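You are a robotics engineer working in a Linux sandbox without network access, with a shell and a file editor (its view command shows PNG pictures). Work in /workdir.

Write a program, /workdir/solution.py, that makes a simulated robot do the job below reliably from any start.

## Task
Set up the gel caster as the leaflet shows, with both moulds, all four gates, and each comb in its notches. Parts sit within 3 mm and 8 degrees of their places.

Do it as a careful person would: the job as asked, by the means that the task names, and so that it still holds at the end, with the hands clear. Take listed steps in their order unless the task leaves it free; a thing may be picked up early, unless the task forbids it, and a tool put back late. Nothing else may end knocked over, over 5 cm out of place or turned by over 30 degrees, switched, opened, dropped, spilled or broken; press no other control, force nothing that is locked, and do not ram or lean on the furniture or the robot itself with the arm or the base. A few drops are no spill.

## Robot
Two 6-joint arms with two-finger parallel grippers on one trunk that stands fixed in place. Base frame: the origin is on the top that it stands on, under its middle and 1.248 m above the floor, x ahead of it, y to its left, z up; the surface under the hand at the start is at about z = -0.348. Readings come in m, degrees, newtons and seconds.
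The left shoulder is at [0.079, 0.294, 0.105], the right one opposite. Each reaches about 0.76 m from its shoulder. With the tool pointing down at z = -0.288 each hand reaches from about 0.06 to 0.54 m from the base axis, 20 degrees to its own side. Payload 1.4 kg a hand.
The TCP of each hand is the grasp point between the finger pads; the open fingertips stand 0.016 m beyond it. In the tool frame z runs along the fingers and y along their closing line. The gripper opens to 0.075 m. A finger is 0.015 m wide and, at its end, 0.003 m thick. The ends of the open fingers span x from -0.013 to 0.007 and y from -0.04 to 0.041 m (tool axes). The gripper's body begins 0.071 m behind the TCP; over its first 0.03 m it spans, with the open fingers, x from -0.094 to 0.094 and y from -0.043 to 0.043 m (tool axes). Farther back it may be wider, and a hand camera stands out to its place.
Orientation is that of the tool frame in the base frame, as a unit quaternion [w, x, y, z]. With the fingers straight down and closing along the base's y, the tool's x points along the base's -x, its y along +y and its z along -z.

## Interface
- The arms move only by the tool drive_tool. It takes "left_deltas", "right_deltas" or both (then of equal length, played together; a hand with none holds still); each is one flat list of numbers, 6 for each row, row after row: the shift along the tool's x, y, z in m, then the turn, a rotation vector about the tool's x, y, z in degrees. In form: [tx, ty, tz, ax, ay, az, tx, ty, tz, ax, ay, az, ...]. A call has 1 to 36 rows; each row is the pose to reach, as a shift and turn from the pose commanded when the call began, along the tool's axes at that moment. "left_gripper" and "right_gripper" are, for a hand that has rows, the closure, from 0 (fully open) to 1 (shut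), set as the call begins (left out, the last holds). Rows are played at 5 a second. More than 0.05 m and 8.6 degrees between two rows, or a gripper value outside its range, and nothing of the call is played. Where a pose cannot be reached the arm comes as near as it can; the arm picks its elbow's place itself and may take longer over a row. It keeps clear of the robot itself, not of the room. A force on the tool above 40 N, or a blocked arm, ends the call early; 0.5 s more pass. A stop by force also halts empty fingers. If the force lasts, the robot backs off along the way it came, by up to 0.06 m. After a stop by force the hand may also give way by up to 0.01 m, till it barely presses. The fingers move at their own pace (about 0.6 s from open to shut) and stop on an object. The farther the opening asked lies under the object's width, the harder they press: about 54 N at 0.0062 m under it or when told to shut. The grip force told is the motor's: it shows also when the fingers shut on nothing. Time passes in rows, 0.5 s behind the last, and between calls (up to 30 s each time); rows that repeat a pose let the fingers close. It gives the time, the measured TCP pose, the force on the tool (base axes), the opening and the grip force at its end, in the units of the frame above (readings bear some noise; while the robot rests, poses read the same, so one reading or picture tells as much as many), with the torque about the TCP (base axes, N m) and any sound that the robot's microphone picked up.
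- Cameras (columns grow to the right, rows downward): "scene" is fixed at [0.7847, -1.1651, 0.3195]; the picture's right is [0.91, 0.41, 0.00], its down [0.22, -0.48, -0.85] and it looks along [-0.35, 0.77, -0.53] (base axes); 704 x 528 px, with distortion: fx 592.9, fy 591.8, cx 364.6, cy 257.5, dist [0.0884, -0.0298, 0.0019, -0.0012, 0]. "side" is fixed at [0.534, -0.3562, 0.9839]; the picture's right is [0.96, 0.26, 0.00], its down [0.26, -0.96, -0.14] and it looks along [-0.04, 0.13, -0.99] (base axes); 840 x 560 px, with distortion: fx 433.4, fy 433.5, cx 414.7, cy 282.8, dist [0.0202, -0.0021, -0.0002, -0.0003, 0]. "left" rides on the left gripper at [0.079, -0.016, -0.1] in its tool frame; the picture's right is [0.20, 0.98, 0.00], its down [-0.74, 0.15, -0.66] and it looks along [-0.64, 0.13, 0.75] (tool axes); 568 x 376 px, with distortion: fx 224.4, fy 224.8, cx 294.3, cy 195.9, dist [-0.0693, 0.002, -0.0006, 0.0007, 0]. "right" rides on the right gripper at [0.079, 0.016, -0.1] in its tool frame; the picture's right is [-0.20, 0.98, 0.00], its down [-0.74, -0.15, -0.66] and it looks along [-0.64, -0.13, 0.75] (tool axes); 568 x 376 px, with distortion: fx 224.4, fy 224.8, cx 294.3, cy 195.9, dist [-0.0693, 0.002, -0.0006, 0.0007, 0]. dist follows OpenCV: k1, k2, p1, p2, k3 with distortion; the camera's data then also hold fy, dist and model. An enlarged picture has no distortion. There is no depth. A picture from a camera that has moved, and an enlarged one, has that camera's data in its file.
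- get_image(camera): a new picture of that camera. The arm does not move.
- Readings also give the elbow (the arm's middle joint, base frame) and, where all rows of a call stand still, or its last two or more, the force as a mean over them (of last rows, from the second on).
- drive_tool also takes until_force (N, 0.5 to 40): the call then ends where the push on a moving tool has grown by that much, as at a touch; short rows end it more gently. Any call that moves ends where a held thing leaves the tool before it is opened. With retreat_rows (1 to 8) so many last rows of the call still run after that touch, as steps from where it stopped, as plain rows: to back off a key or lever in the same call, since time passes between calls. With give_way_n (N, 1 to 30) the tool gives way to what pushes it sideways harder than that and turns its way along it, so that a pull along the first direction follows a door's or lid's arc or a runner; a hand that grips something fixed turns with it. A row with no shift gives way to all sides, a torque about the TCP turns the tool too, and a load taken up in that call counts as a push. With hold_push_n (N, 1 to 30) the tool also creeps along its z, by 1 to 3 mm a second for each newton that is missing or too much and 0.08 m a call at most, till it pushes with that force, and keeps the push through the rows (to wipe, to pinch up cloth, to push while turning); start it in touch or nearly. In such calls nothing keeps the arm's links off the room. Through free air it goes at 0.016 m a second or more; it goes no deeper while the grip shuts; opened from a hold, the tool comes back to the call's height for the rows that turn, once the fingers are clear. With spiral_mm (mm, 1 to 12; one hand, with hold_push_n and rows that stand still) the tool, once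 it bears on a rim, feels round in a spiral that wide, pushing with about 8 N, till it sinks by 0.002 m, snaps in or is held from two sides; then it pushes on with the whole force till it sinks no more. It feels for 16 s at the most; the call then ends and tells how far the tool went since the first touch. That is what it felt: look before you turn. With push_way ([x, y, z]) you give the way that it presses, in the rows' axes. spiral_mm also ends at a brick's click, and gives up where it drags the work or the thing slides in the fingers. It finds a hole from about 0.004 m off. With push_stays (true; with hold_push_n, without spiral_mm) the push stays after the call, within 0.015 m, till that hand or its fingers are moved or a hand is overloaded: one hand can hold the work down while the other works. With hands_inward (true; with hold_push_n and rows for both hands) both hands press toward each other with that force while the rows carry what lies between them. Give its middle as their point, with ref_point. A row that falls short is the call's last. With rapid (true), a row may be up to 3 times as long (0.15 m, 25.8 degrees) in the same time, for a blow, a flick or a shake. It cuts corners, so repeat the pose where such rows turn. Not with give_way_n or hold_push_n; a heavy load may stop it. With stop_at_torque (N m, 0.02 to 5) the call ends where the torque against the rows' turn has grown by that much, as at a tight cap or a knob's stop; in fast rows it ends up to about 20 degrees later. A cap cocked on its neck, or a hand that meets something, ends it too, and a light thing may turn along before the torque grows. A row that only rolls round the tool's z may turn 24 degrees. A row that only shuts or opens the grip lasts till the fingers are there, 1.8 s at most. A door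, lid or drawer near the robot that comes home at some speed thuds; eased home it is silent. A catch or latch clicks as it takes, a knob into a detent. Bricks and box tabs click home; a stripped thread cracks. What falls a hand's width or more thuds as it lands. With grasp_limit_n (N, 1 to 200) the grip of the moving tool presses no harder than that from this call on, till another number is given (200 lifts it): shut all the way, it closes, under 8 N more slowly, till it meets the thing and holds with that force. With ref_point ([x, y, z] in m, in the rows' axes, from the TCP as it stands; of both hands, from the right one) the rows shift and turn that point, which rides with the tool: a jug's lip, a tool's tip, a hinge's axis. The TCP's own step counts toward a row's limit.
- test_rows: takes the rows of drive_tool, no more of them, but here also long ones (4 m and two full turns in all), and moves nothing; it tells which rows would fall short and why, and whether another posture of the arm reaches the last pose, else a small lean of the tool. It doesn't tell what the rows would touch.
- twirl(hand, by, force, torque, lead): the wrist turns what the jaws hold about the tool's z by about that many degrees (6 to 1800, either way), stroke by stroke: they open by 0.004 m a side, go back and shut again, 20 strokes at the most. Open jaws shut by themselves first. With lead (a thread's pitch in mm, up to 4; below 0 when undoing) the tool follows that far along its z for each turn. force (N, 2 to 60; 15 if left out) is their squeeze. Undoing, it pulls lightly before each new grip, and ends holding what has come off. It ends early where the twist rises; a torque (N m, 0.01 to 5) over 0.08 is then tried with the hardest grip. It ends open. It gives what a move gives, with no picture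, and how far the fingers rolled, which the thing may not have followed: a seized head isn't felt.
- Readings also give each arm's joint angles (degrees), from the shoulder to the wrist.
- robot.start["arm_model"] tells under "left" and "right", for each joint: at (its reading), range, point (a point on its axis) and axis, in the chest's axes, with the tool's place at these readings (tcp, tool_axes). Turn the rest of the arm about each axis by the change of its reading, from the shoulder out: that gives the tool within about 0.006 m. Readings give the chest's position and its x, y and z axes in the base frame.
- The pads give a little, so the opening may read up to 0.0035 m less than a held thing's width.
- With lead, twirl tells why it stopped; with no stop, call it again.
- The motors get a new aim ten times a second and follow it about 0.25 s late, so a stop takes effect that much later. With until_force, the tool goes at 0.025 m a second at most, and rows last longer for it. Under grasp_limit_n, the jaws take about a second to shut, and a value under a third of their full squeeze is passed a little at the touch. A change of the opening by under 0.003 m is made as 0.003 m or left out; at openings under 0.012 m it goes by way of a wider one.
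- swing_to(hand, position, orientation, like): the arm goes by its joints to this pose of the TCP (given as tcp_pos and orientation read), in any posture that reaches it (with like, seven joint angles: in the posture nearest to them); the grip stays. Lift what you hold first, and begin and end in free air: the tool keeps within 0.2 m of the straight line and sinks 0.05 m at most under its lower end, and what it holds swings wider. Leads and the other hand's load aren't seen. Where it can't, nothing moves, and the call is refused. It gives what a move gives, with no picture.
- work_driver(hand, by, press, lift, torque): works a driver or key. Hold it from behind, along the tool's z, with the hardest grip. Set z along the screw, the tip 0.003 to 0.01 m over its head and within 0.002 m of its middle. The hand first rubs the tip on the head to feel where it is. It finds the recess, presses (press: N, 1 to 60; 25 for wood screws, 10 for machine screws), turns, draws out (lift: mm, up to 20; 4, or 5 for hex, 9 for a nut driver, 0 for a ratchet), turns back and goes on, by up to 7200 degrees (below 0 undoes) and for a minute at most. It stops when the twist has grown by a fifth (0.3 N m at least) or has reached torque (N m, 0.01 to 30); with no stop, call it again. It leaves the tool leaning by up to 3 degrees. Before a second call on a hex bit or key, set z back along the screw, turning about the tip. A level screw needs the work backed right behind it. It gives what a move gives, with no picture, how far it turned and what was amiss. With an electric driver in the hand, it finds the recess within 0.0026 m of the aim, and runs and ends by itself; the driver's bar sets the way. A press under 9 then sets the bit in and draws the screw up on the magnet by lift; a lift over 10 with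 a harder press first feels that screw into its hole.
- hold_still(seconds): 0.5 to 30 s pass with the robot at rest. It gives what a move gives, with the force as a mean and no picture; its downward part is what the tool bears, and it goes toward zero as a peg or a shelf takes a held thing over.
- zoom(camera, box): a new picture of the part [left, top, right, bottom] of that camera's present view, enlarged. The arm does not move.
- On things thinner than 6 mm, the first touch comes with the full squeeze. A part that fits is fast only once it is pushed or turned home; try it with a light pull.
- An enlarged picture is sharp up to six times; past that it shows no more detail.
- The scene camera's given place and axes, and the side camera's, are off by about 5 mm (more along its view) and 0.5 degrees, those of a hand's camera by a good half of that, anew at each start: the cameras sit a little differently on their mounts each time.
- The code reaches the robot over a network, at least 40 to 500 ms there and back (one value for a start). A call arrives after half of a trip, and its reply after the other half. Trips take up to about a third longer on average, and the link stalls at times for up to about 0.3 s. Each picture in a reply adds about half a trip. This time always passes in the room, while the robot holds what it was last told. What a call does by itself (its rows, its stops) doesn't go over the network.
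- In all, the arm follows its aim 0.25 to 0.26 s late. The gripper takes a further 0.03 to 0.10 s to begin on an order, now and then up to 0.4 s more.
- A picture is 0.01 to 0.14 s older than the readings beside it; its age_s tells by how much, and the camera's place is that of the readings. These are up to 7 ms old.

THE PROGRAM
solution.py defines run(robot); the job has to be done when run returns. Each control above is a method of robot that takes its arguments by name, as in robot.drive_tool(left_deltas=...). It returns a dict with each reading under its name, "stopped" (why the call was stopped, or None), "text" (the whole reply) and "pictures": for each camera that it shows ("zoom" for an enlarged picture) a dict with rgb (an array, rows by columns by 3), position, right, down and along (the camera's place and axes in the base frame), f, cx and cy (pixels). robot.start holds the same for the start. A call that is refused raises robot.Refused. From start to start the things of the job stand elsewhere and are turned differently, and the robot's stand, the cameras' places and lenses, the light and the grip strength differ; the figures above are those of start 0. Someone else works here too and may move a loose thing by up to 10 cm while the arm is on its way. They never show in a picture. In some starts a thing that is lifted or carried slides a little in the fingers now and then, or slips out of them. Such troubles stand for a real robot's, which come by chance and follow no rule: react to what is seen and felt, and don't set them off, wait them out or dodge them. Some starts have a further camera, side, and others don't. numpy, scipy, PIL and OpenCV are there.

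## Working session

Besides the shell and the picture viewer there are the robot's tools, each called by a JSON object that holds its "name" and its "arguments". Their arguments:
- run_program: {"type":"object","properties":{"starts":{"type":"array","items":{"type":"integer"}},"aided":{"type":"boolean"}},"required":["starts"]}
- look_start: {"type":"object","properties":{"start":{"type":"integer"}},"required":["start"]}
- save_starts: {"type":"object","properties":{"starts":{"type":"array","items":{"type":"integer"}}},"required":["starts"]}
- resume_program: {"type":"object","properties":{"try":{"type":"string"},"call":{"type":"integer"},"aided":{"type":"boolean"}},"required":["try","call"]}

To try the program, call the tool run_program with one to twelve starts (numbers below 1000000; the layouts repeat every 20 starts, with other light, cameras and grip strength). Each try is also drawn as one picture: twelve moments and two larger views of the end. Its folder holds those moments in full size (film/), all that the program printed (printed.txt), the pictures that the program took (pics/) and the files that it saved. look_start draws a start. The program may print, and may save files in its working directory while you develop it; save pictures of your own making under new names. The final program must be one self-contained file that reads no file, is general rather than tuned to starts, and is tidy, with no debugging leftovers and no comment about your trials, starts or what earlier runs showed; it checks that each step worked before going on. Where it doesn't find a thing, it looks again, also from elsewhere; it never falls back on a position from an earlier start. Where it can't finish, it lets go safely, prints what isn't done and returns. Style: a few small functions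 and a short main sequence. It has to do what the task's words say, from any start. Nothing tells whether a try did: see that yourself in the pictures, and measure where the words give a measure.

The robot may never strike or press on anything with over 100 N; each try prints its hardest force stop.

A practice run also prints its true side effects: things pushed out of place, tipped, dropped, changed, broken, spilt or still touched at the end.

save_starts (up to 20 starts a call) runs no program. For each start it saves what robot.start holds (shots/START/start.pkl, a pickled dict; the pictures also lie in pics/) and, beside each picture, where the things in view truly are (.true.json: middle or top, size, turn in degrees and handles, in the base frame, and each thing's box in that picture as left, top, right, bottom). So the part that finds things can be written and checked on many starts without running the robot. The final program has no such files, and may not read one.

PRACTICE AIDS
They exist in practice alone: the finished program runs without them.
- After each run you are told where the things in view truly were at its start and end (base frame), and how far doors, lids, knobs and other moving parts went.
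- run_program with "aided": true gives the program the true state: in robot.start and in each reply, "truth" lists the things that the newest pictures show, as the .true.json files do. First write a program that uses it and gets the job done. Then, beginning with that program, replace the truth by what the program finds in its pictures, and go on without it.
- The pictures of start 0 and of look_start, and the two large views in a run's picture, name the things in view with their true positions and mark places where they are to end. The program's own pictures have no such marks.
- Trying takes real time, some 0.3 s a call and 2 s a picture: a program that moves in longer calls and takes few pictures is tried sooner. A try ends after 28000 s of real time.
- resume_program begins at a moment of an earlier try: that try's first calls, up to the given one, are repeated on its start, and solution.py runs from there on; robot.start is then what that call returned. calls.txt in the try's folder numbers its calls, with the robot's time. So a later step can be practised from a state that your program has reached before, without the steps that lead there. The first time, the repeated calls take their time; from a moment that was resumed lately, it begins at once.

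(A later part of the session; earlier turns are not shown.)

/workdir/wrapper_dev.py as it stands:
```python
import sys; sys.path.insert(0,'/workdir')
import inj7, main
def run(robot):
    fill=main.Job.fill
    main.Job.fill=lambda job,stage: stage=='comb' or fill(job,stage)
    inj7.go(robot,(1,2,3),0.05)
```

```bash
cd /workdir && sed -n 800,1190p main.py
```

```text
    def lookouts(self):
        """Cameras to search with: all as they stand, then the hands' from other places."""
        yield self.cameras
        for x, hand in itertools.product((280, 340), self.hands):
            self.travel(self.other(hand), at(x, -hand.side * 220, 130, ry=175))
            self.travel(hand, at(x, hand.side * 40, 130, ry=175))
            yield self.hands

    def find(self, things):
        """Search the robot's reach for a base with what sits in it. Only the hands see well how a fallen one lies."""
        base = things[0]
        others = [t for t in self.things if t is not base and (t.kind == base.kind or t.base is t and not base.handled)]
        for cameras in self.lookouts():
            sightings = [s for camera in (self.hands if base.handled else cameras)
                         for s in camera.sightings(things, self.level)
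                         if all(norm(gap(t.pose, s[2])[:3]) > 50 for t in others)]
            for _, camera, guess in sorted(sightings, key=lambda s: -s[0])[:4]:
                if camera.confirm_fallen(base, guess) if base.handled else camera.confirm(things, guess, self.level):
                    if all(norm(gap(t.pose, base.pose)[:2]) > 40 for t in others):
                        return
        raise Trouble(f"the {base.kind} is nowhere to be seen")

    def find_stray(self, hand, plate):
        """Search from several sides round where a plate fell. Of its like poses, take the one that faces up."""
        x, y, _ = plate.middle[:3, 3] / MM
        others = [t for t in self.things if t.kind == plate.kind and t is not plate]
        base = min((t for t in self.things if t.base is t and t is not plate), key=lambda t: norm((t.pose - plate.pose)[:2, 3]))
        for ahead, aside in ((0, 0), (-60, 50), (60, -50), (-60, -50), (60, 50), (0, 100), (0, -100)):
            lookout = at(max(x + ahead, 260), y + aside * hand.side, min(self.level + 180, 130), ry=175)
            if hand.room(lookout) > 3:
                self.travel(hand, lookout)
                view = hand.close_up(np.array([x, y + aside * hand.side / 2, self.level + 20]) * MM)
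                hand.orient(view, self.group(base), arriving=True)
                T, score = fit_stray(view, plate, hand.cover(), self.level, others)
                if score > SURE:
                    T = T @ at(z=plate.height, ry=180) if plate.kind == "gate" and T[2, 2] < 0 else T
                    plate.pose = T @ at(rz=180) if T[2, 1] < 0 else T
                    return
        raise Trouble(f"a {plate.kind} has fallen and is nowhere to be seen")

    def survey(self):
        """Find the caster, and on its level the moulds and the two racks."""
        for hand in self.hands:
            hand.calibrate()
        for kind, parts, foot in KIT:
            things = [Thing(kind, at())] + [Thing(part, at(0, y, foot)) for part, y in zip(parts, RACK_SLOTS)]
            for thing in things:
                thing.base = things[0]
            self.find(things)
            self.things += things
            self.caster = self.things[0]
            self.level = self.caster.pose[2, 3] / MM

    def plan(self, part, number, hands=None):
        """The move of a part to a seat that leaves the joints room with the least lean."""
        kind, seat = SEATS[number]
        moves = [Move(1e3, None, part, None, number, seat)]
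        for hand, turn, flip in itertools.product(hands or self.hands, (0, 180), (0, 180)):
            goal = self.caster.pose @ seat @ at(rz=flip)
            if part.kind != kind or abs(gap(part.pose, goal)[5]) > 120:
                continue
            way = norm(part.pose[:2, 3] - goal[:2, 3]) + norm(part.pose[:2, 3] - hand.pivots[0, :2])
            for lean in range(-5, -35, -5):
                grip = grasp(part, turn, lean)
                room = min(hand.room(raised(T @ grip, lift)) for T in (part.pose, goal) for lift in (-12, 60))
                moves.append(Move(max(0, 14 - room) * 5 - lean + 10 * way, hand, part, grip, number, seat @ at(rz=flip)))
                if room > 14:
                    break
        return min(moves, key=cost)

    def hindrance(self, hand, plate, grip):
        """How hard a grasp on a fallen plate is: for the joints, by its slant, and by what the hand would touch."""
        tool, half = aim(plate, grip), plate.width(grip) / 2 + 9
        palm = apply(tool, SHAPES["palm"].edges[:, 0])
        points = np.vstack([apply(tool @ at(y=y), SHAPES[name].edges[:, 0])
                            for name, y in (("finger+", half), ("finger-", -half))] + 8 * [palm])
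        touches = sum(t.shape.contains(apply(inv(t.pose), points)).sum() for t in self.things if t is not plate)
        room = min(hand.room(T) for T in (tool, raised(tool, 60), aim(plate, grip, 55)))
        return (5 * max(0, 14 - room) + 3 * max(0, self.level + 35 - palm[:, 2].min() / MM)
                + 100 * (1 + tool[2, 2]) + touches / 2)

    def plan_stray(self, plate):
        """The easiest move of a fallen plate: by its faces straight to a seat, or by its edges to the other hand."""
        moves = []
        for hand, turn in itertools.product(self.hands, (0, 180)):
            for lean in range(-40, 11, 10):
                grip = grasp(plate, turn, lean)
                hindrance = self.hindrance(hand, plate, grip) + abs(lean + 15) / 2
                for number, flip in itertools.product(self.free_seats(plate.kind), (0, 180)):
                    seat = SEATS[number][1] @ at(rz=flip)
                    room = min(hand.room(raised(self.caster.pose @ seat @ grip, lift)) for lift in (-12, 60))
                    moves.append(Move(hindrance + 5 * max(0, 14 - room), hand, plate, grip, number, seat))
            onward = self.plan_offer(hand, plate, edge_grasp(plate, 0, turn, 0))[1].cost
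            for end, lean in itertools.product(both(30), (-15, 0, 15)):
                grip = edge_grasp(plate, end, turn, lean)
                moves.append(Move(self.hindrance(hand, plate, grip) + abs(lean) + onward + 20, hand, plate, grip, None, None))
        return min(moves, key=cost)

    def plan_offer(self, giver, plate, grip):
        """The pose in which one hand holds a plate out, and the other hand's move from there."""
        side, options = giver.side, []
        for yaw, pitch in itertools.product((20, 35, 50), (-20, 0, 20)):
            offer = (at(310, 0, min(self.level + 200, 135), rz=yaw * side) @ at(ry=pitch)
                     @ at(rx=35 * side) @ at(rz=90 - 90 * side))
            strain = 5 * max(0, 18 - giver.room(offer @ grip))
            for number in self.free_seats(plate.kind):
                move = self.plan(Thing(plate.kind, offer), number, [self.other(giver)])
                options.append((offer, move._replace(cost=move.cost + strain, part=plate)))
        return min(options, key=lambda option: option[1].cost)

    def free_seats(self, stage):
        return [n for n, (kind, _) in enumerate(SEATS) if stage in kind and n not in self.seated]

    def choose(self, stage):
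        """Share out a stage's parts among its free seats, hardest first; a far seat is filled from a nearer one."""
        parts = [t for t in self.things if t.kind.endswith(stage) and t not in self.seated.values()]
        plans = [[self.plan(part, n) for part in parts] for n in self.free_seats(stage)]
        pairs = zip(*linear_sum_assignment([[move.cost ** 2 for move in row] for row in plans]))
        moves = sorted((plans[i][j] for i, j in pairs), key=cost)
        best = far = moves[-1]
        again = [move for move in moves if move.part.handled]
        if again:
            best = self.plan_stray(again[0].part) if again[0].part.stray else again[0]
        elif far.cost > 42:
            options = [moves[0]]
            for n, part in self.seated.items():
                relay = self.plan(part, far.number)
                options.append(relay._replace(cost=10 + max(relay.cost, self.plan(far.part, n).cost)))
            best = min(options, key=cost)
        if best.cost > (160 if best.part.stray else 110):
            raise Trouble(f"no hand reaches a {stage} and its place")
        return best

    def travel(self, hand, goal):
        """Go up, across over all the things, and down to a pose. Long climbs keep well off the robot's stand."""
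        floor = -1000 if self.level is None else self.level + (115 if hand.held else 95)
        start, end = (raised(T, max(0, floor - T[2, 3] / MM)) for T in (hand.pose, goal))
        low, high = sorted((start, end), key=lambda T: T[2, 3])
        if norm(gap(hand.pose, start)) > 5:
            hand.move(start, 15)
        if (high - low)[2, 3] > 100 * MM and low[0, 3] < 300 * MM:
            hand.move(at(320 - low[0, 3] / MM) @ low, 25)
        hand.move(end, 25)
        if norm(gap(end, goal)) > 10:
            hand.step(goal, 15)

    def park(self, hand):
        """Wait high over this hand's end of the kit."""
        if self.caster is None:
            return
        goal = at(320, self.caster.pose[1, 3] / MM + hand.side * 320, max(self.level + 150, 100), ry=180)
        if norm(gap(hand.pose, goal)[:3]) > 60:
            self.travel(hand, goal)

    def look(self, hand, base, arriving=False):
        """Place the hand by a base and what sits in it, and the held part in the hand."""
        view, things = hand.picture(hand.AHEAD), self.group(base)
        if (hand.follow(view, base, hand.cover(), arriving) if base.stray else hand.orient(view, things, arriving)) < MATCH:
            raise Lost(base)
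        if hand.held:
            hand.inspect(view, things)
        return view

    def measure(self, hand, view, part):
        """Fit one part that stands in a base; tell whether it is there. An empty slot has a plate's edges too."""
        cover = [t for t in self.group(part.base) if t is not part] + hand.fingers()
        near = fit_lean(view, part, cover)
        far = near if near[1] > CLEAR else search(
            view, [part], cover, part.pose @ at(z=10), (4, 4, 8, 4, 8, 4), (8, 8, 14, 0, 20, 0))
        motion, score = best_fit([near, (far[0], far[1] - 0.04)])
        found = score > (GOOD if "comb" in part.kind else MATCH) and (
            part.kind == "mould" or view.has(part.moved(motion), cover))
        if found:
            shift([part], motion)
        return found

    def hover(self, hand, part, grip):
        """Bring the open hand right over a part, and make sure of a comb's kind."""
        hand.span = part.width(grip)
        hand.open()
        self.travel(hand, aim(part, grip, 55))
        hand.calibrate()
        view = self.look(hand, part.base, arriving=True)
        if "comb" in part.kind and (view.redness(part, hand.cover()) > RED) != (part.kind == "fine comb"):
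            raise Lost(part.base)
        for _ in range(4):
            hand.ease(aim(part, grip, 26))
            self.look(hand, part.base)
            if (abs(gap(aim(part, grip, 26), hand.pose)) < (4, 2.5, 4, 2, 2, 2)).all():
                break

    def straddle(self, hand, part, grip):
        """Lower the open fingers round a part."""
        tolerance = (3, 3 if part.kind == "mould" else 1.5, 2.5, 1.5, 2, 1.5)
        for attempt in range(5):
            if attempt:
                hand.ease(aim(part, grip))
            else:
                hand.step(aim(part, grip), 6)
            if hand.reply["stopped"]:
                break
            view = self.look(hand, part.base)
            if part.base is not part:
                self.measure(hand, view, part)
            if (abs(gap(aim(part, grip), hand.pose)) / tolerance).max() < max(1, attempt / 2):
                return
        raise Lost(part.base)

    def clings(self, hand, base, before):
        """Whether a base has come up with the part that the hand lifted from a pose."""
        view, things, cover = hand.picture(hand.AHEAD), self.group(base), hand.cover()
        stayed = search(view, things, cover, pose(base.pose[:3, 3]), [4] * 3 + [1] * 3, (8, 8, 0, 0, 0, 0), 2)
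        lifted = [t.moved(hand.pose @ inv(before)) for t in things]
        came = search(view, lifted, cover, hand.load().pose, (2, 2, 4, 4, 2, 1), (0, 0, 6, 12, 0, 0), 3)
        return came[1] > stayed[1] + 0.05

    def take(self, hand, part, grip):
        """Shut the fingers on a part. A fallen plate is a poor landmark, so the hand forgets what it made of that."""
        self.hover(hand, part, grip)
        self.straddle(hand, part, grip)
        hand.shut()
        if abs(hand.width - hand.span) > 3:
            hand.open()
            raise Lost(part.base)
        x, _, z, _, ry, _ = gap(part.pose @ grip, hand.pose)
        hand.held, hand.grip = part, inv(grip @ at(x, 0, z, 0, ry, 0))
        if part.stray:
            hand.pose = hand.read
        hand.taken, hand.origin = hand.grip, (part.base, hand.load().pose if part.stray else part.pose)
        part.base, part.handled = None, True
        self.seated = {n: other for n, other in self.seated.items() if other is not part}

    def pick(self, hand, part, grip):
        """Take a part and lift it clear of its base."""
        self.park(self.other(hand))
        self.take(hand, part, grip)
        base, before = hand.origin[0], hand.pose
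        hand.step(raised(before, 30), 8)
        if base is not part and self.clings(hand, base, before):
            hand.lower(before)
            self.release(hand, *hand.origin)
            raise Lost(base)

    def miss(self, hand, seat, lift=0):
        """From the held part to a height over its seat."""
        return gap(hand.load().pose, raised(self.caster.pose @ seat, lift))

    def insert(self, hand, seat):
        """Line the held part up over its seat and lower it in; tell whether it went home."""
        for _ in range(6):
            hand.ease(raised(self.caster.pose @ seat, 28.5) @ inv(hand.grip))
            self.look(hand, self.caster)
            if (abs(self.miss(hand, seat, 28.5)) < (1, 1, 2.5, 1.5, 2, 1)).all():
                break
        captive = 7 if hand.held.kind == "gate" else 4.5
        for lift in (20.5, 13, 5.5, -2.5):
            grip, share = hand.grip, self.miss(hand, seat, lift) * (0.6, 0.6, 1, 0.5, 0.3, 0.5)
            hand.step(hand.load().pose @ at(*share) @ inv(grip), 3)
            self.look(hand, self.caster)
            height, tipped = -self.miss(hand, seat)[2], norm(gap(grip, hand.grip)[3:]) > 4
            if height > captive and (height > lift + 4 or tipped):
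                return False
        return True

    def place(self, hand, seat):
        """Bring the held part into its seat; after two jams, try a little to either end."""
        self.travel(hand, raised(self.caster.pose @ seat, 50) @ inv(hand.grip))
        self.look(hand, self.caster, arriving=True)
        for aside in (0, 0, 1.5, -1.5, 0, 3, -3):
            if self.insert(hand, seat @ (at(y=aside) if hand.held.kind == "mould" else at(x=aside))):
                return
            hand.step(raised(hand.pose, self.miss(hand, seat, 36)[2]), 6)
            self.look(hand, self.caster)
        raise Trouble(f"the {hand.held.kind} does not go in")

    def release(self, hand, base, where):
        """Open, rise, and find the part that was held: it should stand at a pose in a base."""
        part, hand.held = hand.load(), None
        last, part.base, part.pose = part.pose, base, where
        hand.open()
        hand.step(raised(hand.pose, max(0, 30 + (where @ inv(hand.grip) - hand.pose)[2, 3] / MM)), 8)
        for again in (False, True):
            if again:
                self.travel(hand, raised(part.pose @ inv(hand.grip), 55))
            view = hand.picture(hand.AHEAD)
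            if hand.orient(view, self.group(base), again) > MATCH and self.measure(hand, view, part):
                return
        part.base, part.pose = part, last
        raise Lost(part)

    def hand_over(self, move):
        """Lift a fallen plate by its edges and let the other hand take it by its faces; give that hand's move."""
        _, giver, plate, grip, _, _ = move
        offer, move = self.plan_offer(giver, plate, grip)
        taker = move.hand
        try:
            self.pick(giver, plate, grip)
            self.travel(giver, offer @ inv(giver.grip))
        except Dropped:
            plate.base, plate.pose, giver.held = plate, giver.load().pose, None
            raise Lost(plate)
        for _ in range(3):
            plate.base, plate.pose, taker.pose = plate, giver.load().pose, taker.read
            try:
                self.take(taker, plate, at(x=-5 * np.sign(grip[0, 3])) @ move.grip)
                break
            except Lost:
                taker.step(taker.pose @ at(z=-40), 8)
        else:
            raise Trouble(f"the {plate.kind} does not pass from hand to hand")
        giver.held, taker.origin = None, (self.caster, self.caster.pose @ move.seat)
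        giver.open()
        giver.step(giver.pose @ at(z=-70), 10)
        self.park(giver)
        return move

    def carry(self, move):
        """Make one move and check it. A part that slips is looked for at the nearer end of its way."""
        _, hand, part, grip, number, seat = move
        try:
            if not hand.held:
                self.pick(hand, part, grip)
            self.place(hand, seat)
            ends = []
        except Dropped:
            ends = [hand.origin]
        ends.append((self.caster, self.caster.pose @ seat))
        self.release(hand, *min(ends, key=lambda end: norm(gap(end[1], hand.load().pose)[:2])))
        if (abs(gap(self.caster.pose @ seat, part.pose)) < SEATED).all():
            self.seated[number] = part

    def find_again(self, hand, base):
        """Rise over where a base was, and search for it."""
        if base.stray:
            return self.find_stray(hand, base)
        x, y, _ = base.pose[:3, 3] / MM
        self.travel(hand, at(np.clip(x, 310, 340), y, min(self.level + 180, 130), ry=175))
        self.find(self.group(base))
        if base.pose[2, 2] < 0.5:
            raise Trouble(f"a {base.kind} lies on its side")

    def fill(self, stage):
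        """Put in all the parts of one kind."""
        move = None
        for _ in range(12):
            if not move or not move.hand.held:
                move = self.choose(stage)
            try:
                if move.seat is None:
                    move = self.hand_over(move)
                self.carry(move)
            except Lost as lost:
                self.find_again(move.hand, *lost.args)
            if not self.free_seats(stage):
                return
        raise Trouble(f"the {stage}s keep going astray")

    def put_back(self, hand):
        """Set down what the hand still holds where it came from."""
        if not hand.held:
            return
        (base, where), part = hand.origin, hand.held
        self.travel(hand, raised(where @ inv(hand.grip), 40))
        if base is not part:
            slot = inv(base.pose) @ where
            for lift in (30, 20):
                with suppress(Lost):
                    self.look(hand, base, arriving=lift > 20)
                where = base.pose @ slot
                hand.ease(raised(where @ inv(hand.grip), lift))
        hand.lower(where @ inv(hand.grip))
        hand.held = None
        hand.open()


def run(robot):
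    job = Job(robot)
    try:
        job.survey()
        for stage in ("mould", "gate", "comb"):
            job.fill(stage)
    except (Trouble, robot.Refused) as trouble:
        print(f"Stopped: {trouble}.")
    for step, hand in itertools.product((job.put_back, job.park), job.hands):
        with suppress(Trouble, robot.Refused):
            step(hand)
    missing = [SEATS[n][0] for n in job.free_seats("")]
    print("Not in place: " + ", ".join(missing) if missing else "The gel caster is set up.")
```

```bash
cd /workdir && cp solution.py wrapper_dev.py && cp main_v9.py solution.py && cat inj7.py && cat dbg.py && cat inj6.py && ls runs | tail -8
```

```text
"""dev only: drop plates on purpose somewhere on their way, and watch the recovery"""
import os, pickle, dbg, main as m
from main import *
def go(robot,which=None,lo=0.1):
    s=int(os.getcwd().split('start')[1]); rng=np.random.default_rng(s); count={}; S=dbg.S
    which=which or [(1,5,6,8),(2,5,6,7),(3,5,7,8),(4,6,7,8)][s%4]
    place=m.Job.place
    def p(job,hand,seat):
        part=hand.held
        if part.kind!='mould': count[part]=count.get(part,0)+1
        if count.get(part)==1 and len(count) in which:
            goal=raised(job.caster.pose@seat,50)@inv(hand.grip); u=rng.uniform(lo,1)**.5
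            T=hand.pose@at(*gap(hand.pose,goal)*u); T[2,3]=(job.level+115)*MM
            job.travel(hand,T@at(rx=rng.normal()*1.5,ry=rng.normal()*4))
            hand.held=None; hand.open(); hand.held=part; dbg.say('INJECT',part.kind,'#',S['calls']); raise Dropped('injected')
        return place(job,hand,seat)
    m.Job.place=p
    def stray(o,view,plate,cover,level,others):
        S['f']=S.get('f',0)+1; dbg.log(f" F{S['f']} sc {o[1]:.2f}")
        pickle.dump(dict(view=view,kind=plate.kind,last=plate.pose,cover=[(t.kind,t.pose) for t in cover],level=level,others=[t.pose for t in others]),open(f"F{S['f']:02d}.pkl",'wb'))
        cv2.imwrite(f"F{S['f']:02d}.jpg",dbg.draw(view,[others,[Thing(plate.kind,o[0])]],cover,1))
    dbg.wrap(m,'fit_stray',after=stray)
    dbg.wrap(m.Hand,'follow',after=lambda sc,hand,view,plate,*a:dbg.after_orient(sc,hand,view,[plate]))
    dbg.wrap(m.Job,'plan_stray',after=lambda mv,job,p:dbg.say(f" F{S['f']} L{S['n']} plan %.0f"%mv.cost,mv.hand.name,'edges' if mv.seat is None else 'faces','at',gap(job.caster.pose,p.middle)[:3].astype(int),'up',p.pose[2,:3].round(2).tolist()))
    dbg.wrap(m.Job,'take',before=lambda job,hand,part,grip:(S.update(goal=(part.base,inv(part.base.pose)@part.pose),aim=(part,grip)),part.stray and dbg.log('TAKE',hand.name,part.kind)))
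    dbg.wrap(m.Job,'hand_over',after=lambda *a:dbg.say(' PASSED #',S['calls']))
    dbg.go(robot)
"""dev wrapper: logging, overlays, truth survey"""
import glob, json, time, pickle, os
import numpy as np, cv2
import main as m
from main import *
np.set_printoptions(formatter={'float':lambda v:'%.1f'%v},linewidth=200)
NAMES={'gel mould':'mould','casting gate':'gate','fine comb':'fine comb','coarse comb':'coarse comb'}
S=dict(drives=[],looks=[],n=0,truth=[],calls=0,save=True)
def true_thing(t):
    kind=NAMES.get(t['name'])
    if kind is None: return None
    dz={'mould':-15,'gate':-17}.get(kind,-5.5)
    return Thing(kind,pose(t['centre'])@at(rz=t['yaw'])@at(z=dz))
def truth_survey(job):
    tr=job.robot.start['truth']; tr=tr['things'] if isinstance(tr,dict) else tr
    parts=[p for p in map(true_thing,tr) if p]
    ms=[p for p in parts if p.kind=='mould']; gs=[p for p in parts if p.kind=='gate']
    C=ms[0].pose.copy(); C[:3,3]=np.mean([p.pose[:3,3] for p in ms],0)
    if (inv(C)@gs[0].pose)[0,3]>0: C=C@at(rz=180)
    job.caster=Thing('caster',C); gr=Thing('gate rack',C@at(-320,10)); cr=Thing('comb rack',C@at(320,10))
    for p in parts:
        if p.kind=='gate': p.base=gr
        elif 'comb' in p.kind: p.base=cr
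    job.things=[job.caster,gr,cr]+parts
def draw(view,groups,cover=(),scale=1.5):
    img=(255*(view.rgb[:,:,::-1]/255.)**0.7).astype(np.uint8); img=cv2.resize(img,None,fx=scale,fy=scale,interpolation=cv2.INTER_CUBIC)
    everything=[t for g in groups for t in g]+list(cover)
    for g,col in zip(groups,((0,0,255),(0,255,0),(255,128,0),(255,0,255))):
        if not g: continue
        P,_=view.edges(g,[t for t in everything if t not in g])
        for u,v in view.project(P):
            x,y=int(round((u+.5)*scale-.5)),int(round((v+.5)*scale-.5)); img[y:y+2,x:x+2]=col
    return img
import builtins
def log(*a):
    with open('log.txt','a') as f: builtins.print(*a,file=f)
def say(*a): log(*a); builtins.print(*a)
class Spy:
    def __init__(s,robot): s.r=robot; s.start=robot.start; s.Refused=robot.Refused
    def __getattr__(s,name):
        f=getattr(s.r,name)
        def g(**kw):
            out=f(**kw); S['calls']+=1
            if out.get('truth'): S['truth']=out['truth']['things'] if isinstance(out['truth'],dict) else out['truth']
            if name=='drive_tool':
                h='left' if 'left_deltas' in kw else 'right'; d=np.reshape(kw[h+'_deltas'],(-1,6))
                extra=[l for l in out['text'].split('\n') if not l.startswith(('left_','right_','time_s','chest','truth')) and 'joints allow' not in l]
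                log(f"   #{S['calls']} t{out['time_s']:.0f} {h[0]} rows {len(d)} d",d[-1]*[1e3,1e3,1e3,1,1,1],'F',np.array(out[h+'_contact_force']),'w %.1f g %.0f'%(out[h+'_grip_width']*1e3,out[h+'_grip_force']),out['stopped'] or '',' '.join(extra)[:300])
                if out['stopped'] or extra: S['notes'].append(f"#{S['calls']} {str(out['stopped'] or ' '.join(extra))[:90]}")
            return out
        return g
def wrap(cls,name,before=None,after=None):
    f=getattr(cls,name)
    def g(*a,**k):
        if before: before(*a,**k)
        out=f(*a,**k)
        if after: after(out,*a,**k)
        return out
    setattr(cls,name,g)
def true_of(kind,P):
    tt=[(norm(p.pose[:3,3]-P[:3,3]),p,t) for t in S['truth'] for p in [true_thing(t)] if p and p.kind==kind]
    if not tt: return ''
    _,p,t=min(tt,key=lambda a:a[0]); T=p.pose if abs(gap(P,p.pose)[5])<90 else p.pose@at(rz=180)
    h={'gate':17,'mould':15}.get(kind,5.5)
    return f" true-est {gap(P@at(z=h),T@at(z=h))[[0,1,2,5]]} tilt {t['tilt']}"
def after_orient(score,hand,view,things,*a,**k):
    S['n']+=1
    log(f" L{S['n']} #{S['calls']} {hand.name[0]} {things[0].kind} sc {score:.2f} corr {np.r_[hand.shift[2]*1e3,Rotation.from_matrix(hand.turn).as_rotvec()[:2]/DEG]} base {twist(things[0].pose)[[0,1,5]]/UNITS[[0,1,5]]}"+(f" hand {gap(S['aim'][0].pose@S['aim'][1],hand.pose)}" if S.get('aim') else ''))
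    S['scores'].append(score)
    pickle.dump(dict(jpg=cv2.imencode('.png',view.rgb)[1],f=view.f,centre=view.centre,cam=view.pose,hand=hand.name,pose=hand.pose,read=hand.read,eye=hand.eye,width=hand.width,held=hand.held and hand.held.kind,grip=getattr(hand,'grip',None),taken=getattr(hand,'taken',None),group=[(t.kind,t.pose) for t in things],truth=S['truth']),open(f"L{S['n']:03d}.pkl",'wb'))
    cv2.imwrite(f"L{S['n']:03d}.jpg",draw(view,[things,[hand.load()] if hand.held else [],hand.fingers()]))
def after_inspect(score,hand,view,cover,*a,**k):
    P=hand.load().pose
    log(f"    held {score:.2f} {gap(goal(),P)} slid {gap(S['taken'],hand.grip)}")
    cv2.imwrite(f"L{S['n']:03d}.jpg",draw(view,[cover,[hand.load()],hand.fingers()]))
def true_base(kind,P):
    if 'world' not in S: return ''
    ts=[t for t in S['world'].things if t.kind==kind]
    g=min((gap(t.pose,P) for t in ts),key=lambda g:norm(g[:3]))
    if kind!='caster': g[5]=(g[5]+90)%180-90
    return str(g[[0,1,2,5]].round().astype(int))
def after_confirm(score,cam,things,guess,level):
    S['c']=S.get('c',0)+1
    line=f" C{S['c']} {cam.name} {things[0].kind} {score} sc {max(S['sc'][-2:]):.2f} vote {S['vote']:.2f} guess {true_base(things[0].kind,guess)} got {true_base(things[0].kind,things[0].pose) if score else ''}"+''.join(t.kind[0] for t in things[1:] if 'comb' in t.kind)
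    (say if S.get('loud') else log)(line)
    cv2.imwrite(f"C{S['c']:02d}.jpg",draw(S['view'],[things],cam.cover(),1))
def after_aslant(o,view,part,cover):
    S['c']=S.get('c',0)+1; P=o[0]@part.pose
    log(f" A{S['c']} sc {o[1]:.2f} {gap(part.pose,P)}")
    pickle.dump(dict(view=view,guess=part.pose,cover=[(t.kind,t.pose) for t in cover],got=P,truth=S['truth']),open(f"A{S['c']:02d}.pkl",'wb'))
    cv2.imwrite(f"A{S['c']:02d}.jpg",draw(view,[[part.moved(o[0])]],cover,1))
def install(truth=True):
    S.update(notes=[],scores=[],t0=time.time(),c0=time.process_time())
    wrap(m.Camera,'picture',after=lambda v,*a:S.update(view=v))
    S['sc']=[]; wrap(m,'search',after=lambda o,*a:S['sc'].append(o[1])); wrap(m,'spot',after=lambda o,*a:S.update(vote=o[0][1])); wrap(m.View,'redness',after=lambda r,v,c,*a:log('    redness %.2f'%r,c.kind))
    wrap(m.Camera,'confirm',after=after_confirm)
    wrap(m,'fit_aslant',after=after_aslant)
    wrap(m.Job,'find_again',before=lambda job,hand,base:(log('FIND',base.kind),S['notes'].append(f"#{S['calls']} find {base.kind}")))
    wrap(m.Hand,'orient',after=after_orient); wrap(m.Hand,'inspect',after=after_inspect)
    wrap(m.Hand,'calibrate',after=lambda sc,h:h.calibrated or S['notes'].append('uncalibrated '+h.name))
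    wrap(m.Job,'measure',after=lambda sc,job,hand,view,part,*a:log(f"    measure {S['sc'][-1]:.2f} {gap(goal(),part.pose)} {sc}"))
    wrap(m.Job,'clings',after=lambda o,job,hand,base,before:(log('    clings',o,base.kind,len(job.group(base)),'stayed %.2f came %.2f'%tuple(S['sc'][-2:])),cv2.imwrite(f"L{S['n']:03d}_up.jpg",draw(S['view'],[job.group(base)],hand.cover(),1)),o and S['notes'].append(f"#{S['calls']} clings")))
    wrap(m.Job,'pick',before=lambda job,hand,part,grip,*a:(S.update(goal=(part.base,inv(part.base.pose)@part.pose),aim=(part,grip)),log('PICK',hand.name,part.kind,part.pose[:3,3]*1e3,'lean %.0f'%np.degrees(np.arcsin(grip[2,0])))))
    wrap(m.Job,'place',before=lambda job,hand,seat,*a:(S.update(goal=(job.caster,seat),taken=hand.taken,aim=None),log('PLACE',hand.name,seat[:3,3]*1e3)))
    wrap(m,'refine',after=lambda o,v,t,c,mo,sc:o[1]>sc and (log('    refined %.2f -> %.2f'%(sc,o[1])),S['notes'].append('refined %s %.2f>%.2f'%(t[0].kind,sc,o[1]))))
    wrap(m.Job,'release',before=lambda job,hand,base,where:(log('RELEASE',base.kind,gap(where,hand.load().pose)),S.update(goal=(base,inv(base.pose)@where))))
    wrap(m.Job,'insert',after=lambda ok,job,hand,*a:ok or (log('JAM'),S['notes'].append(f"#{S['calls']} jam {hand.held.kind}")))
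def goal(): return S['goal'][0].pose@S['goal'][1]
def go(robot,main=None):
    install()
    if 'truth' in robot.start:
        class W: pass
        w=W(); w.robot=robot
        try: truth_survey(w); S['world']=w
        except Exception as e: print('no world',e)
    try: (main or m.run)(Spy(robot))
    except Trouble as e:
        say('TROUBLE',type(e).__name__,e if not isinstance(e,Lost) else e.args[0].kind,'at call',S['calls'])
        for c in ('scene','left','right'): robot.get_image(camera=c)
    say('notes',[n[:60] for n in S['notes'][:8]])
    if S['scores']: say('looks',S['n'],'min score %.2f median %.2f'%(min(S['scores']),np.median(S['scores'])),'real %.0f cpu %.0f'%(time.time()-S['t0'],time.process_time()-S['c0']))
"""dev only: collect pictures of dropped plates (each one is left where it falls)"""
import os, pickle, dbg, main as m
from main import *
def go(robot):
    s=int(os.getcwd().split('start')[1]); rng=np.random.default_rng(s); count={}; N=[0]
    which=[(4,5,8),(3,6,7),(1,6,8),(2,5,7)][s%4]
    place=m.Job.place
    class Fell(Exception): pass
    def p(job,hand,seat):
        part=hand.held
        if part.kind!='mould': count[part]=count.get(part,0)+1
        if count.get(part)==1 and len(count) in which:
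            goal=raised(job.caster.pose@seat,50)@inv(hand.grip); u=rng.uniform(0.1,1)**.5
            T=hand.pose@at(*gap(hand.pose,goal)*u); T[2,3]=(job.level+115)*MM
            job.travel(hand,T@at(rx=rng.normal()*1.5,ry=rng.normal()*4))
            hand.load(); hand.held=None; hand.open(23); raise Fell
        return place(job,hand,seat)
    m.Job.place=p
    carry=m.Job.carry
    def c(job,move):
        try: return carry(job,move)
        except Fell: pass
        hand,part=move.hand,move.part; x,y,_=part.pose[:3,3]/MM
        job.travel(hand,at(np.clip(x,310,340),y,min(job.level+180,130),ry=175))
        W,H=hand.lens.size; views=[hand.picture((0,0,1,1))]
        known=[t for t in job.things if t is not part]
        tr=[(min(norm(np.array(t['centre'])-apply(k.pose,np.array([0,0,.017 if k.kind=='gate' else .0055]))) for k in known+[job.caster]),t) for t in dbg.S['truth'] if dbg.NAMES.get(t['name'])==part.kind and all(norm(np.array(t['centre'])-g)>.004 for g in gone)]
        true=max(tr,key=lambda a:a[0])[1] if tr else None
        if true: gone.append(np.array(true['centre'])); views.append(hand.close_up(np.array(true['centre'])))
        N[0]+=1
        pickle.dump(dict(kind=part.kind,last=part.pose,views=views,things=[(t.kind,t.pose) for t in known+hand.fingers()],level=job.level,true=true),open(f'E{N[0]}.pkl','wb'))
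        job.things.remove(part); job.seated[move.number]=part
    gone=[]
    m.Job.carry=c
    plan=m.Job.plan
    m.Job.plan=lambda job,part,n: plan(job,part,n) if part in job.things else Move(1e3,None,part,None,n,None)
    dbg.go(robot)
036_start662
036_start663
036_start664
036_start666
036_start668
036_start669
037_start680
037_start689
```

```bash
cd /workdir && cat runs/037_start680/printed.txt | cut -c1-200 && grep -n "L5[6-9] \|L6[0-9] " -A2 runs/037_start680/log.txt | cut -c1-210 | head -70
```

```text
INJECT gate # 106
 F1 L29 plan 30 right edges at [-204   64    2] up [-0.03, 0.99, 0.12]
 PASSED # 153
INJECT gate # 188
 F2 L57 plan 57 left edges at [ -4 -12  29] up [-0.46, 0.89, 0.02]
 F3 L60 plan 52 left edges at [ -4 -13  29] up [-0.46, 0.89, 0.02]
 F4 L65 plan 53 left edges at [ -4 -12  28] up [-0.46, 0.88, 0.05]
 F5 L69 plan 53 left edges at [ -4 -12  30] up [-0.47, 0.88, 0.03]
 F6 L74 plan 53 left edges at [ -4 -12  28] up [-0.46, 0.89, 0.05]
 F7 L79 plan 52 left edges at [ -4 -12  29] up [-0.47, 0.88, 0.07]
 F8 L83 plan 54 left edges at [ -4 -12  29] up [-0.46, 0.88, 0.05]
 F9 L86 plan 56 left edges at [ -4 -13  28] up [-0.46, 0.89, 0.04]
 F10 L92 plan 53 left edges at [ -4 -13  28] up [-0.46, 0.89, 0.06]
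Stopped: the gates keep going astray.
Not in place: gate, gate, gate, coarse comb, fine comb, fine comb, coarse comb
notes ['#111 find gate', '#193 find gate', '#201 find gate', '#213 find gate', '#223 find gate', '#235 find gate', '#247 find gate', '#257 find gate']
looks 97 min score 0.40 median 0.70 real 1227 cpu 533
225: L56 #193 r caster sc 0.71 corr [1.4 1.9 -1.0] base [363.5 34.2 94.1]
226-    measure 0.67 [0.0 0.0 0.0 0.0 -0.0 0.0] False
227-FIND gate
--
229: L57 #195 r caster sc 0.73 corr [-1.9 2.5 -2.9] base [354.8 30.3 94.1]
230- F2 sc 0.78
231: F2 L57 plan 57 left edges at [ -4 -12  29] up [-0.46, 0.89, 0.02]
232-PICK left gate [350.8 25.4 -314.4] lean 0
233-   #196 t446 r rows 18 d [52.7 -306.6 -261.5 0.1 6.0 0.3] F [0.3 -0.1 -1.3] w 23.2 g 0  
--
237: L58 #199 l gate sc 0.63 corr [-6.3 7.6 2.9] base [345.4 25.8 49.5] hand [0.9 7.3 -53.3 -2.9 4.9 -5.0]
238-   #200 t456 l rows 9 d [1.0 -9.7 26.5 2.9 -4.9 5.0] F [-1.0 0.4 2.0] w 52.4 g 0  
239: L59 #201 l gate sc 0.57 corr [-6.3 7.6 2.9] base [345.4 25.8 49.5] hand [-1.6 -2.1 -26.3 0.7 -0.6 0.9]
240-FIND gate
241-   #202 t458 l rows 3 d [-9.1 1.0 -12.8 -0.0 -0.0 0.0] F [0.4 0.9 -1.6] w 52.4 g 0  
--
243: L60 #204 l caster sc 0.70 corr [-2.4 2.3 3.0] base [353.5 24.5 90.6] hand [-41.5 2.5 -123.3 -19.9 14.7 -87.4]
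244- F3 sc 0.76
245: F3 L60 plan 52 left edges at [ -4 -13  29] up [-0.46, 0.89, 0.02]
246-PICK left gate [349.6 19.9 -315.0] lean 0
247-TAKE left gate
--
250: L61 #207 l gate sc 0.65 corr [-7.1 7.2 1.8] base [347.3 27.5 49.4] hand [-3.1 2.6 -50.7 -2.2 5.3 -1.7]
251-   #208 t503 l rows 9 d [4.0 -4.1 24.3 2.2 -5.3 1.7] F [-0.9 0.9 2.1] w 52.4 g 0  
252: L62 #209 l gate sc 0.58 corr [-9.4 11.1 0.6] base [346.5 30.6 48.1] hand [-3.2 0.9 -22.9 -1.4 3.5 0.1]
253-   #210 t506 l rows 9 d [2.7 -0.8 -3.5 1.4 -3.5 -0.1] F [-0.8 1.0 1.7] w 52.4 g 0  
254: L63 #211 l gate sc 0.59 corr [-8.2 10.8 0.3] base [347.4 31.4 48.0] hand [0.2 -1.1 -26.4 -0.4 -0.1 -0.3]
255-   #212 t508 l rows 6 d [4.8 0.7 26.0 0.4 0.1 0.3] F [-0.3 1.0 2.2] w 52.4 g 0  
256: L64 #213 l gate sc 0.56 corr [-8.2 10.8 0.3] base [347.4 31.4 48.0] hand [-1.9 -1.3 0.4 -0.2 -0.3 0.2]
257-FIND gate
258-   #214 t511 l rows 4 d [-24.8 1.4 -31.0 0.0 0.0 0.0] F [0.7 -1.1 -2.7] w 52.4 g 0  
--
260: L65 #216 l caster sc 0.70 corr [-2.6 1.7 2.9] base [354.4 24.8 90.8] hand [-41.8 3.6 -127.0 -15.5 13.9 -90.3]
261- F4 sc 0.77
262: F4 L65 plan 53 left edges at [ -4 -12  28] up [-0.46, 0.88, 0.05]
263-PICK left gate [350.4 19.8 -316.0] lean 0
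264-TAKE left gate
--
267: L66 #219 l gate sc 0.64 corr [-8.4 6.6 0.8] base [348.3 25.3 50.2] hand [-1.3 3.8 -49.8 -3.5 5.5 -1.7]
268-   #220 t556 l rows 9 d [1.9 -5.5 23.5 3.5 -5.5 1.7] F [-1.1 0.8 2.1] w 52.4 g 0  
269: L67 #221 l gate sc 0.58 corr [-8.7 7.2 0.8] base [346.1 22.9 49.6] hand [1.9 0.5 -27.2 0.1 0.2 0.2]
270-   #222 t559 l rows 6 d [1.5 -0.9 27.3 -0.1 -0.2 -0.2] F [-2.7 4.3 11.9] w 52.2 g 0  
271: L68 #223 l gate sc 0.57 corr [-8.7 7.2 0.8] base [346.1 22.9 49.6] hand [-0.3 -1.1 -1.5 0.5 0.2 -0.1]
272-FIND gate
273-   #224 t561 l rows 4 d [-22.3 2.3 -32.2 0.0 0.0 -0.0] F [-0.5 -0.7 -2.6] w 52.4 g 0  
--
275: L69 #226 l caster sc 0.70 corr [-2.4 2.4 2.8] base [354.2 24.8 90.8] hand [-42.6 8.7 -125.8 -17.7 18.4 -88.9]
276- F5 sc 0.76
277: F5 L69 plan 53 left edges at [ -4 -12  30] up [-0.47, 0.88, 0.03]
278-PICK left gate [349.9 20.1 -314.6] lean 0
279-TAKE left gate
```

```bash
cd /workdir && cat mont.py && cd runs/037_start680 && ls F*.jpg | head -20 && python ../../mont.py /workdir/v/a.png 3 0.6 1 F02.jpg L059.jpg L060.jpg L061.jpg L062.jpg L063.jpg
```

```text
import sys,cv2,numpy as np
def mont(files,out,cols=2,scale=1.0,gamma=1.0):
    ims=[cv2.imread(f) if isinstance(f,str) else f for f in files]
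    ims=[cv2.resize(i,None,fx=scale,fy=scale,interpolation=cv2.INTER_AREA if scale<1 else cv2.INTER_CUBIC) for i in ims]
    h=max(i.shape[0] for i in ims); w=max(i.shape[1] for i in ims)
    rows=(len(ims)+cols-1)//cols
    M=np.zeros((rows*h,cols*w,3),np.uint8)
    for k,i in enumerate(ims):
        if gamma!=1: i=(255*(i/255.)**gamma).astype(np.uint8)
        M[k//cols*h:k//cols*h+i.shape[0],k%cols*w:k%cols*w+i.shape[1]]=i
        if isinstance(files[k],str): cv2.putText(M,files[k].split('/')[-1],(k%cols*w+3,k//cols*h+14),0,0.45,(0,255,255),1)
    cv2.imwrite(out,M)
if __name__=='__main__':
    mont(sys.argv[5:],sys.argv[1],int(sys.argv[2]),float(sys.argv[3]),float(sys.argv[4]))
F01.jpg
F02.jpg
F03.jpg
F04.jpg
F05.jpg
F06.jpg
F07.jpg
F08.jpg
F09.jpg
F10.jpg
F11.jpg
```

View /workdir/v/a.png

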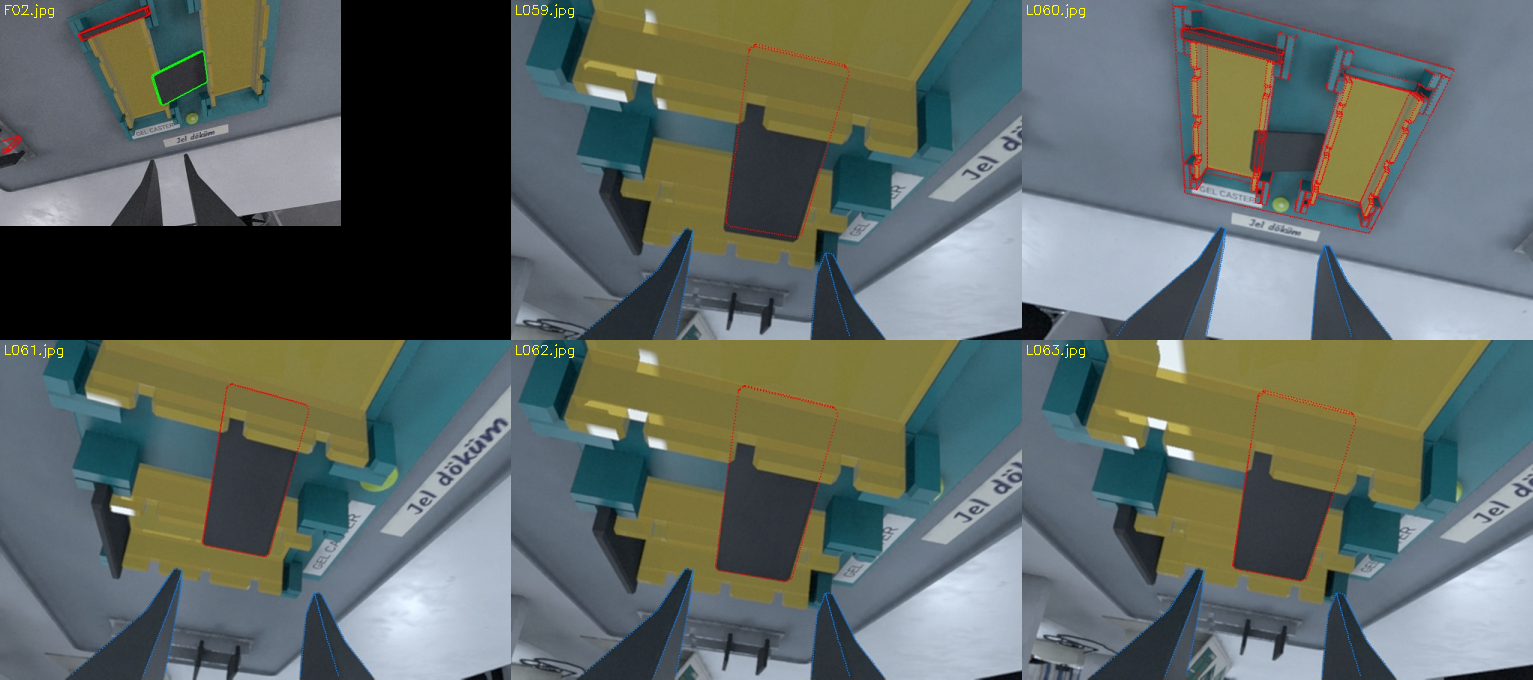

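```bash
cd /workdir && cat runs/037_start689/printed.txt | cut -c1-200 && awk '/#19[0-9] t/{f=1} f{print} /#219 t/{exit}' runs/037_start689/log.txt | cut -c1-200 | tail -36
```

```text
INJECT gate # 107
 F1 L26 plan 30 left edges at [-158   37    0] up [0.04, 0.99, 0.12]
 PASSED # 143
INJECT gate # 178
 F2 L50 plan 35 left edges at [-207    4    0] up [0.02, 0.99, 0.11]
 PASSED # 214
 F3 L62 plan 74 right edges at [63 60 18] up [-0.2, 0.98, 0.06]
 PASSED # 247
INJECT gate # 279
Stopped: a gate has fallen and is nowhere to be seen.
Not in place: gate, gate, coarse comb, fine comb, fine comb, coarse comb
notes ['#107 heard: thud', '#112 find gate', '#183 find gate', '#215 stopped in row 13 (right hand): the held thing left the', '#220 find gate', 'refined caster 0.68>0.75', '#284 find gate']
looks 84 min score 0.00 median 0.75 real 900 cpu 337
   #190 t416 l rows 9 d [0.0 -10.9 28.1 -5.4 -0.6 0.5] F [0.0 -0.1 0.8] w 52.4 g 0  
 L52 #191 l gate sc 0.81 corr [0.0 -0.4 -7.4] base [306.1 217.3 71.8] hand [3.2 -1.4 -27.9 0.4 0.8 0.1]
   #192 t419 l rows 6 d [-3.5 -2.0 27.9 -0.4 -0.8 -0.1] F [-0.9 -0.4 3.5] w 52.2 g 0  
 L53 #193 l gate sc 0.81 corr [0.6 1.0 -7.2] base [302.9 218.3 71.8] hand [1.4 -2.2 -1.2 -0.2 -1.4 0.1]
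   #194 t421 l rows 8 d [-1.4 2.1 1.5 0.2 1.4 -0.1] F [0.1 2.0 8.6] w 52.2 g 0  
 L54 #195 l gate sc 0.81 corr [0.8 0.9 -7.2] base [302.7 216.9 71.7] hand [-2.1 -1.2 -0.9 0.0 -0.3 0.1]
   #196 t424 l rows 2 d [-0.0 0.0 0.0 -0.0 0.0 -0.0] F [0.2 0.5 7.4] w 33.2 g 16  
   #197 t426 l rows 5 d [0.0 0.6 -30.0 0.0 -0.0 0.0] F [-1.9 0.1 -0.6] w 33.2 g 16  
   #198 t428 l rows 6 d [-0.1 0.7 -73.7 -0.0 0.0 -0.0] F [-1.4 0.6 -1.1] w 33.2 g 16  
   #199 t433 l rows 23 d [238.1 -11.2 -48.4 60.4 16.4 72.2] F [0.8 -0.4 0.9] w 33.2 g 16  
TAKE right gate
   #200 t434 r rows 2 d [0.0 0.0 0.0 -0.0 0.0 -0.0] F [-1.3 0.7 -0.9] w 23.3 g 0  
   #201 t437 r rows 13 d [26.6 255.9 -28.6 -39.6 -21.8 -22.1] F [2.4 0.6 1.1] w 23.3 g 0  
 L55 #202 r gate sc 0.77 corr [-5.8 -2.5 3.2] base [301.0 -5.3 20.9] hand [-10.0 -10.7 -41.6 0.8 6.4 -1.5]
   #203 t441 r rows 9 d [8.6 11.0 16.2 -0.8 -6.4 1.5] F [-0.5 0.1 1.5] w 23.3 g 0  
 L56 #204 r gate sc 0.66 corr [-1.9 -2.9 3.4] base [301.9 -1.2 20.7] hand [0.2 3.9 -32.4 -0.9 0.9 -0.2]
   #205 t443 r rows 8 d [0.2 -4.2 6.2 0.9 -0.9 0.2] F [0.8 0.1 1.9] w 23.3 g 0  
 L57 #206 r gate sc 0.69 corr [-0.4 -3.2 3.5] base [304.0 0.9 20.8] hand [1.3 0.5 -28.9 0.2 0.1 -0.2]
   #207 t445 r rows 6 d [0.6 -1.6 28.9 -0.2 -0.1 0.2] F [-0.6 -0.8 0.6] w 23.3 g 0  
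 L58 #208 r gate sc 0.73 corr [-0.0 -3.0 2.8] base [306.4 4.1 21.3] hand [2.7 -1.8 -3.0 0.4 -1.0 0.1]
   #209 t448 r rows 8 d [-2.5 1.7 3.3 -0.4 1.0 -0.1] F [-0.7 -0.1 0.5] w 23.3 g 0  
 L59 #210 r gate sc 0.75 corr [0.5 -2.6 2.1] base [307.4 5.4 21.8] hand [0.5 -0.2 -0.9 -0.1 -0.9 0.2]
   #211 t450 r rows 2 d [0.0 0.0 -0.0 -0.0 0.0 -0.0] F [1.2 -0.1 1.0] w 4.3 g 33  
   #212 t451 l rows 2 d [0.0 -0.0 0.0 0.0 0.0 0.0] F [-0.7 -0.1 -1.3] w 52.2 g 0  
   #213 t454 l rows 8 d [0.0 -0.0 -70.0 -0.0 -0.0 -0.0] F [0.4 -0.9 -1.7] w 52.2 g 0  
   #214 t457 l rows 14 d [-92.1 210.9 -151.7 -50.2 28.1 9.5] F [-1.7 -1.0 -1.0] w 52.2 g 0  
 PASSED # 214
PLACE right [56.0 53.5 17.0]
   #215 t460 r rows 18 d [-21.2 -71.1 8.9 7.1 41.3 -63.1] F [-2.3 -1.7 -1.2] w 0.0 g 41 stopped in row 13 (right hand): the held thing left the tool; the commanded pose is now the measured one stopped
RELEASE caster [12.9 6.8 74.6 2.9 -7.8 -11.1]
   #216 t461 r rows 2 d [0.0 0.0 0.0 -0.0 0.0 -0.0] F [0.5 -0.3 0.5] w 23.0 g 0  
   #217 t462 r rows 2 d [0.0 0.0 0.0 0.0 0.0 0.0] F [1.3 0.3 0.3] w 23.0 g 0  
 L60 #218 r caster sc 0.67 corr [-0.4 -0.3 -0.4] base [298.4 13.2 -92.6]
    measure 0.41 [-0.0 -0.0 0.0 0.0 -0.0 0.0] False
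   #219 t466 r rows 5 d [6.8 -7.6 16.6 0.2 7.3 -11.4] F [-1.8 -1.5 -0.7] w 23.0 g 0  
```

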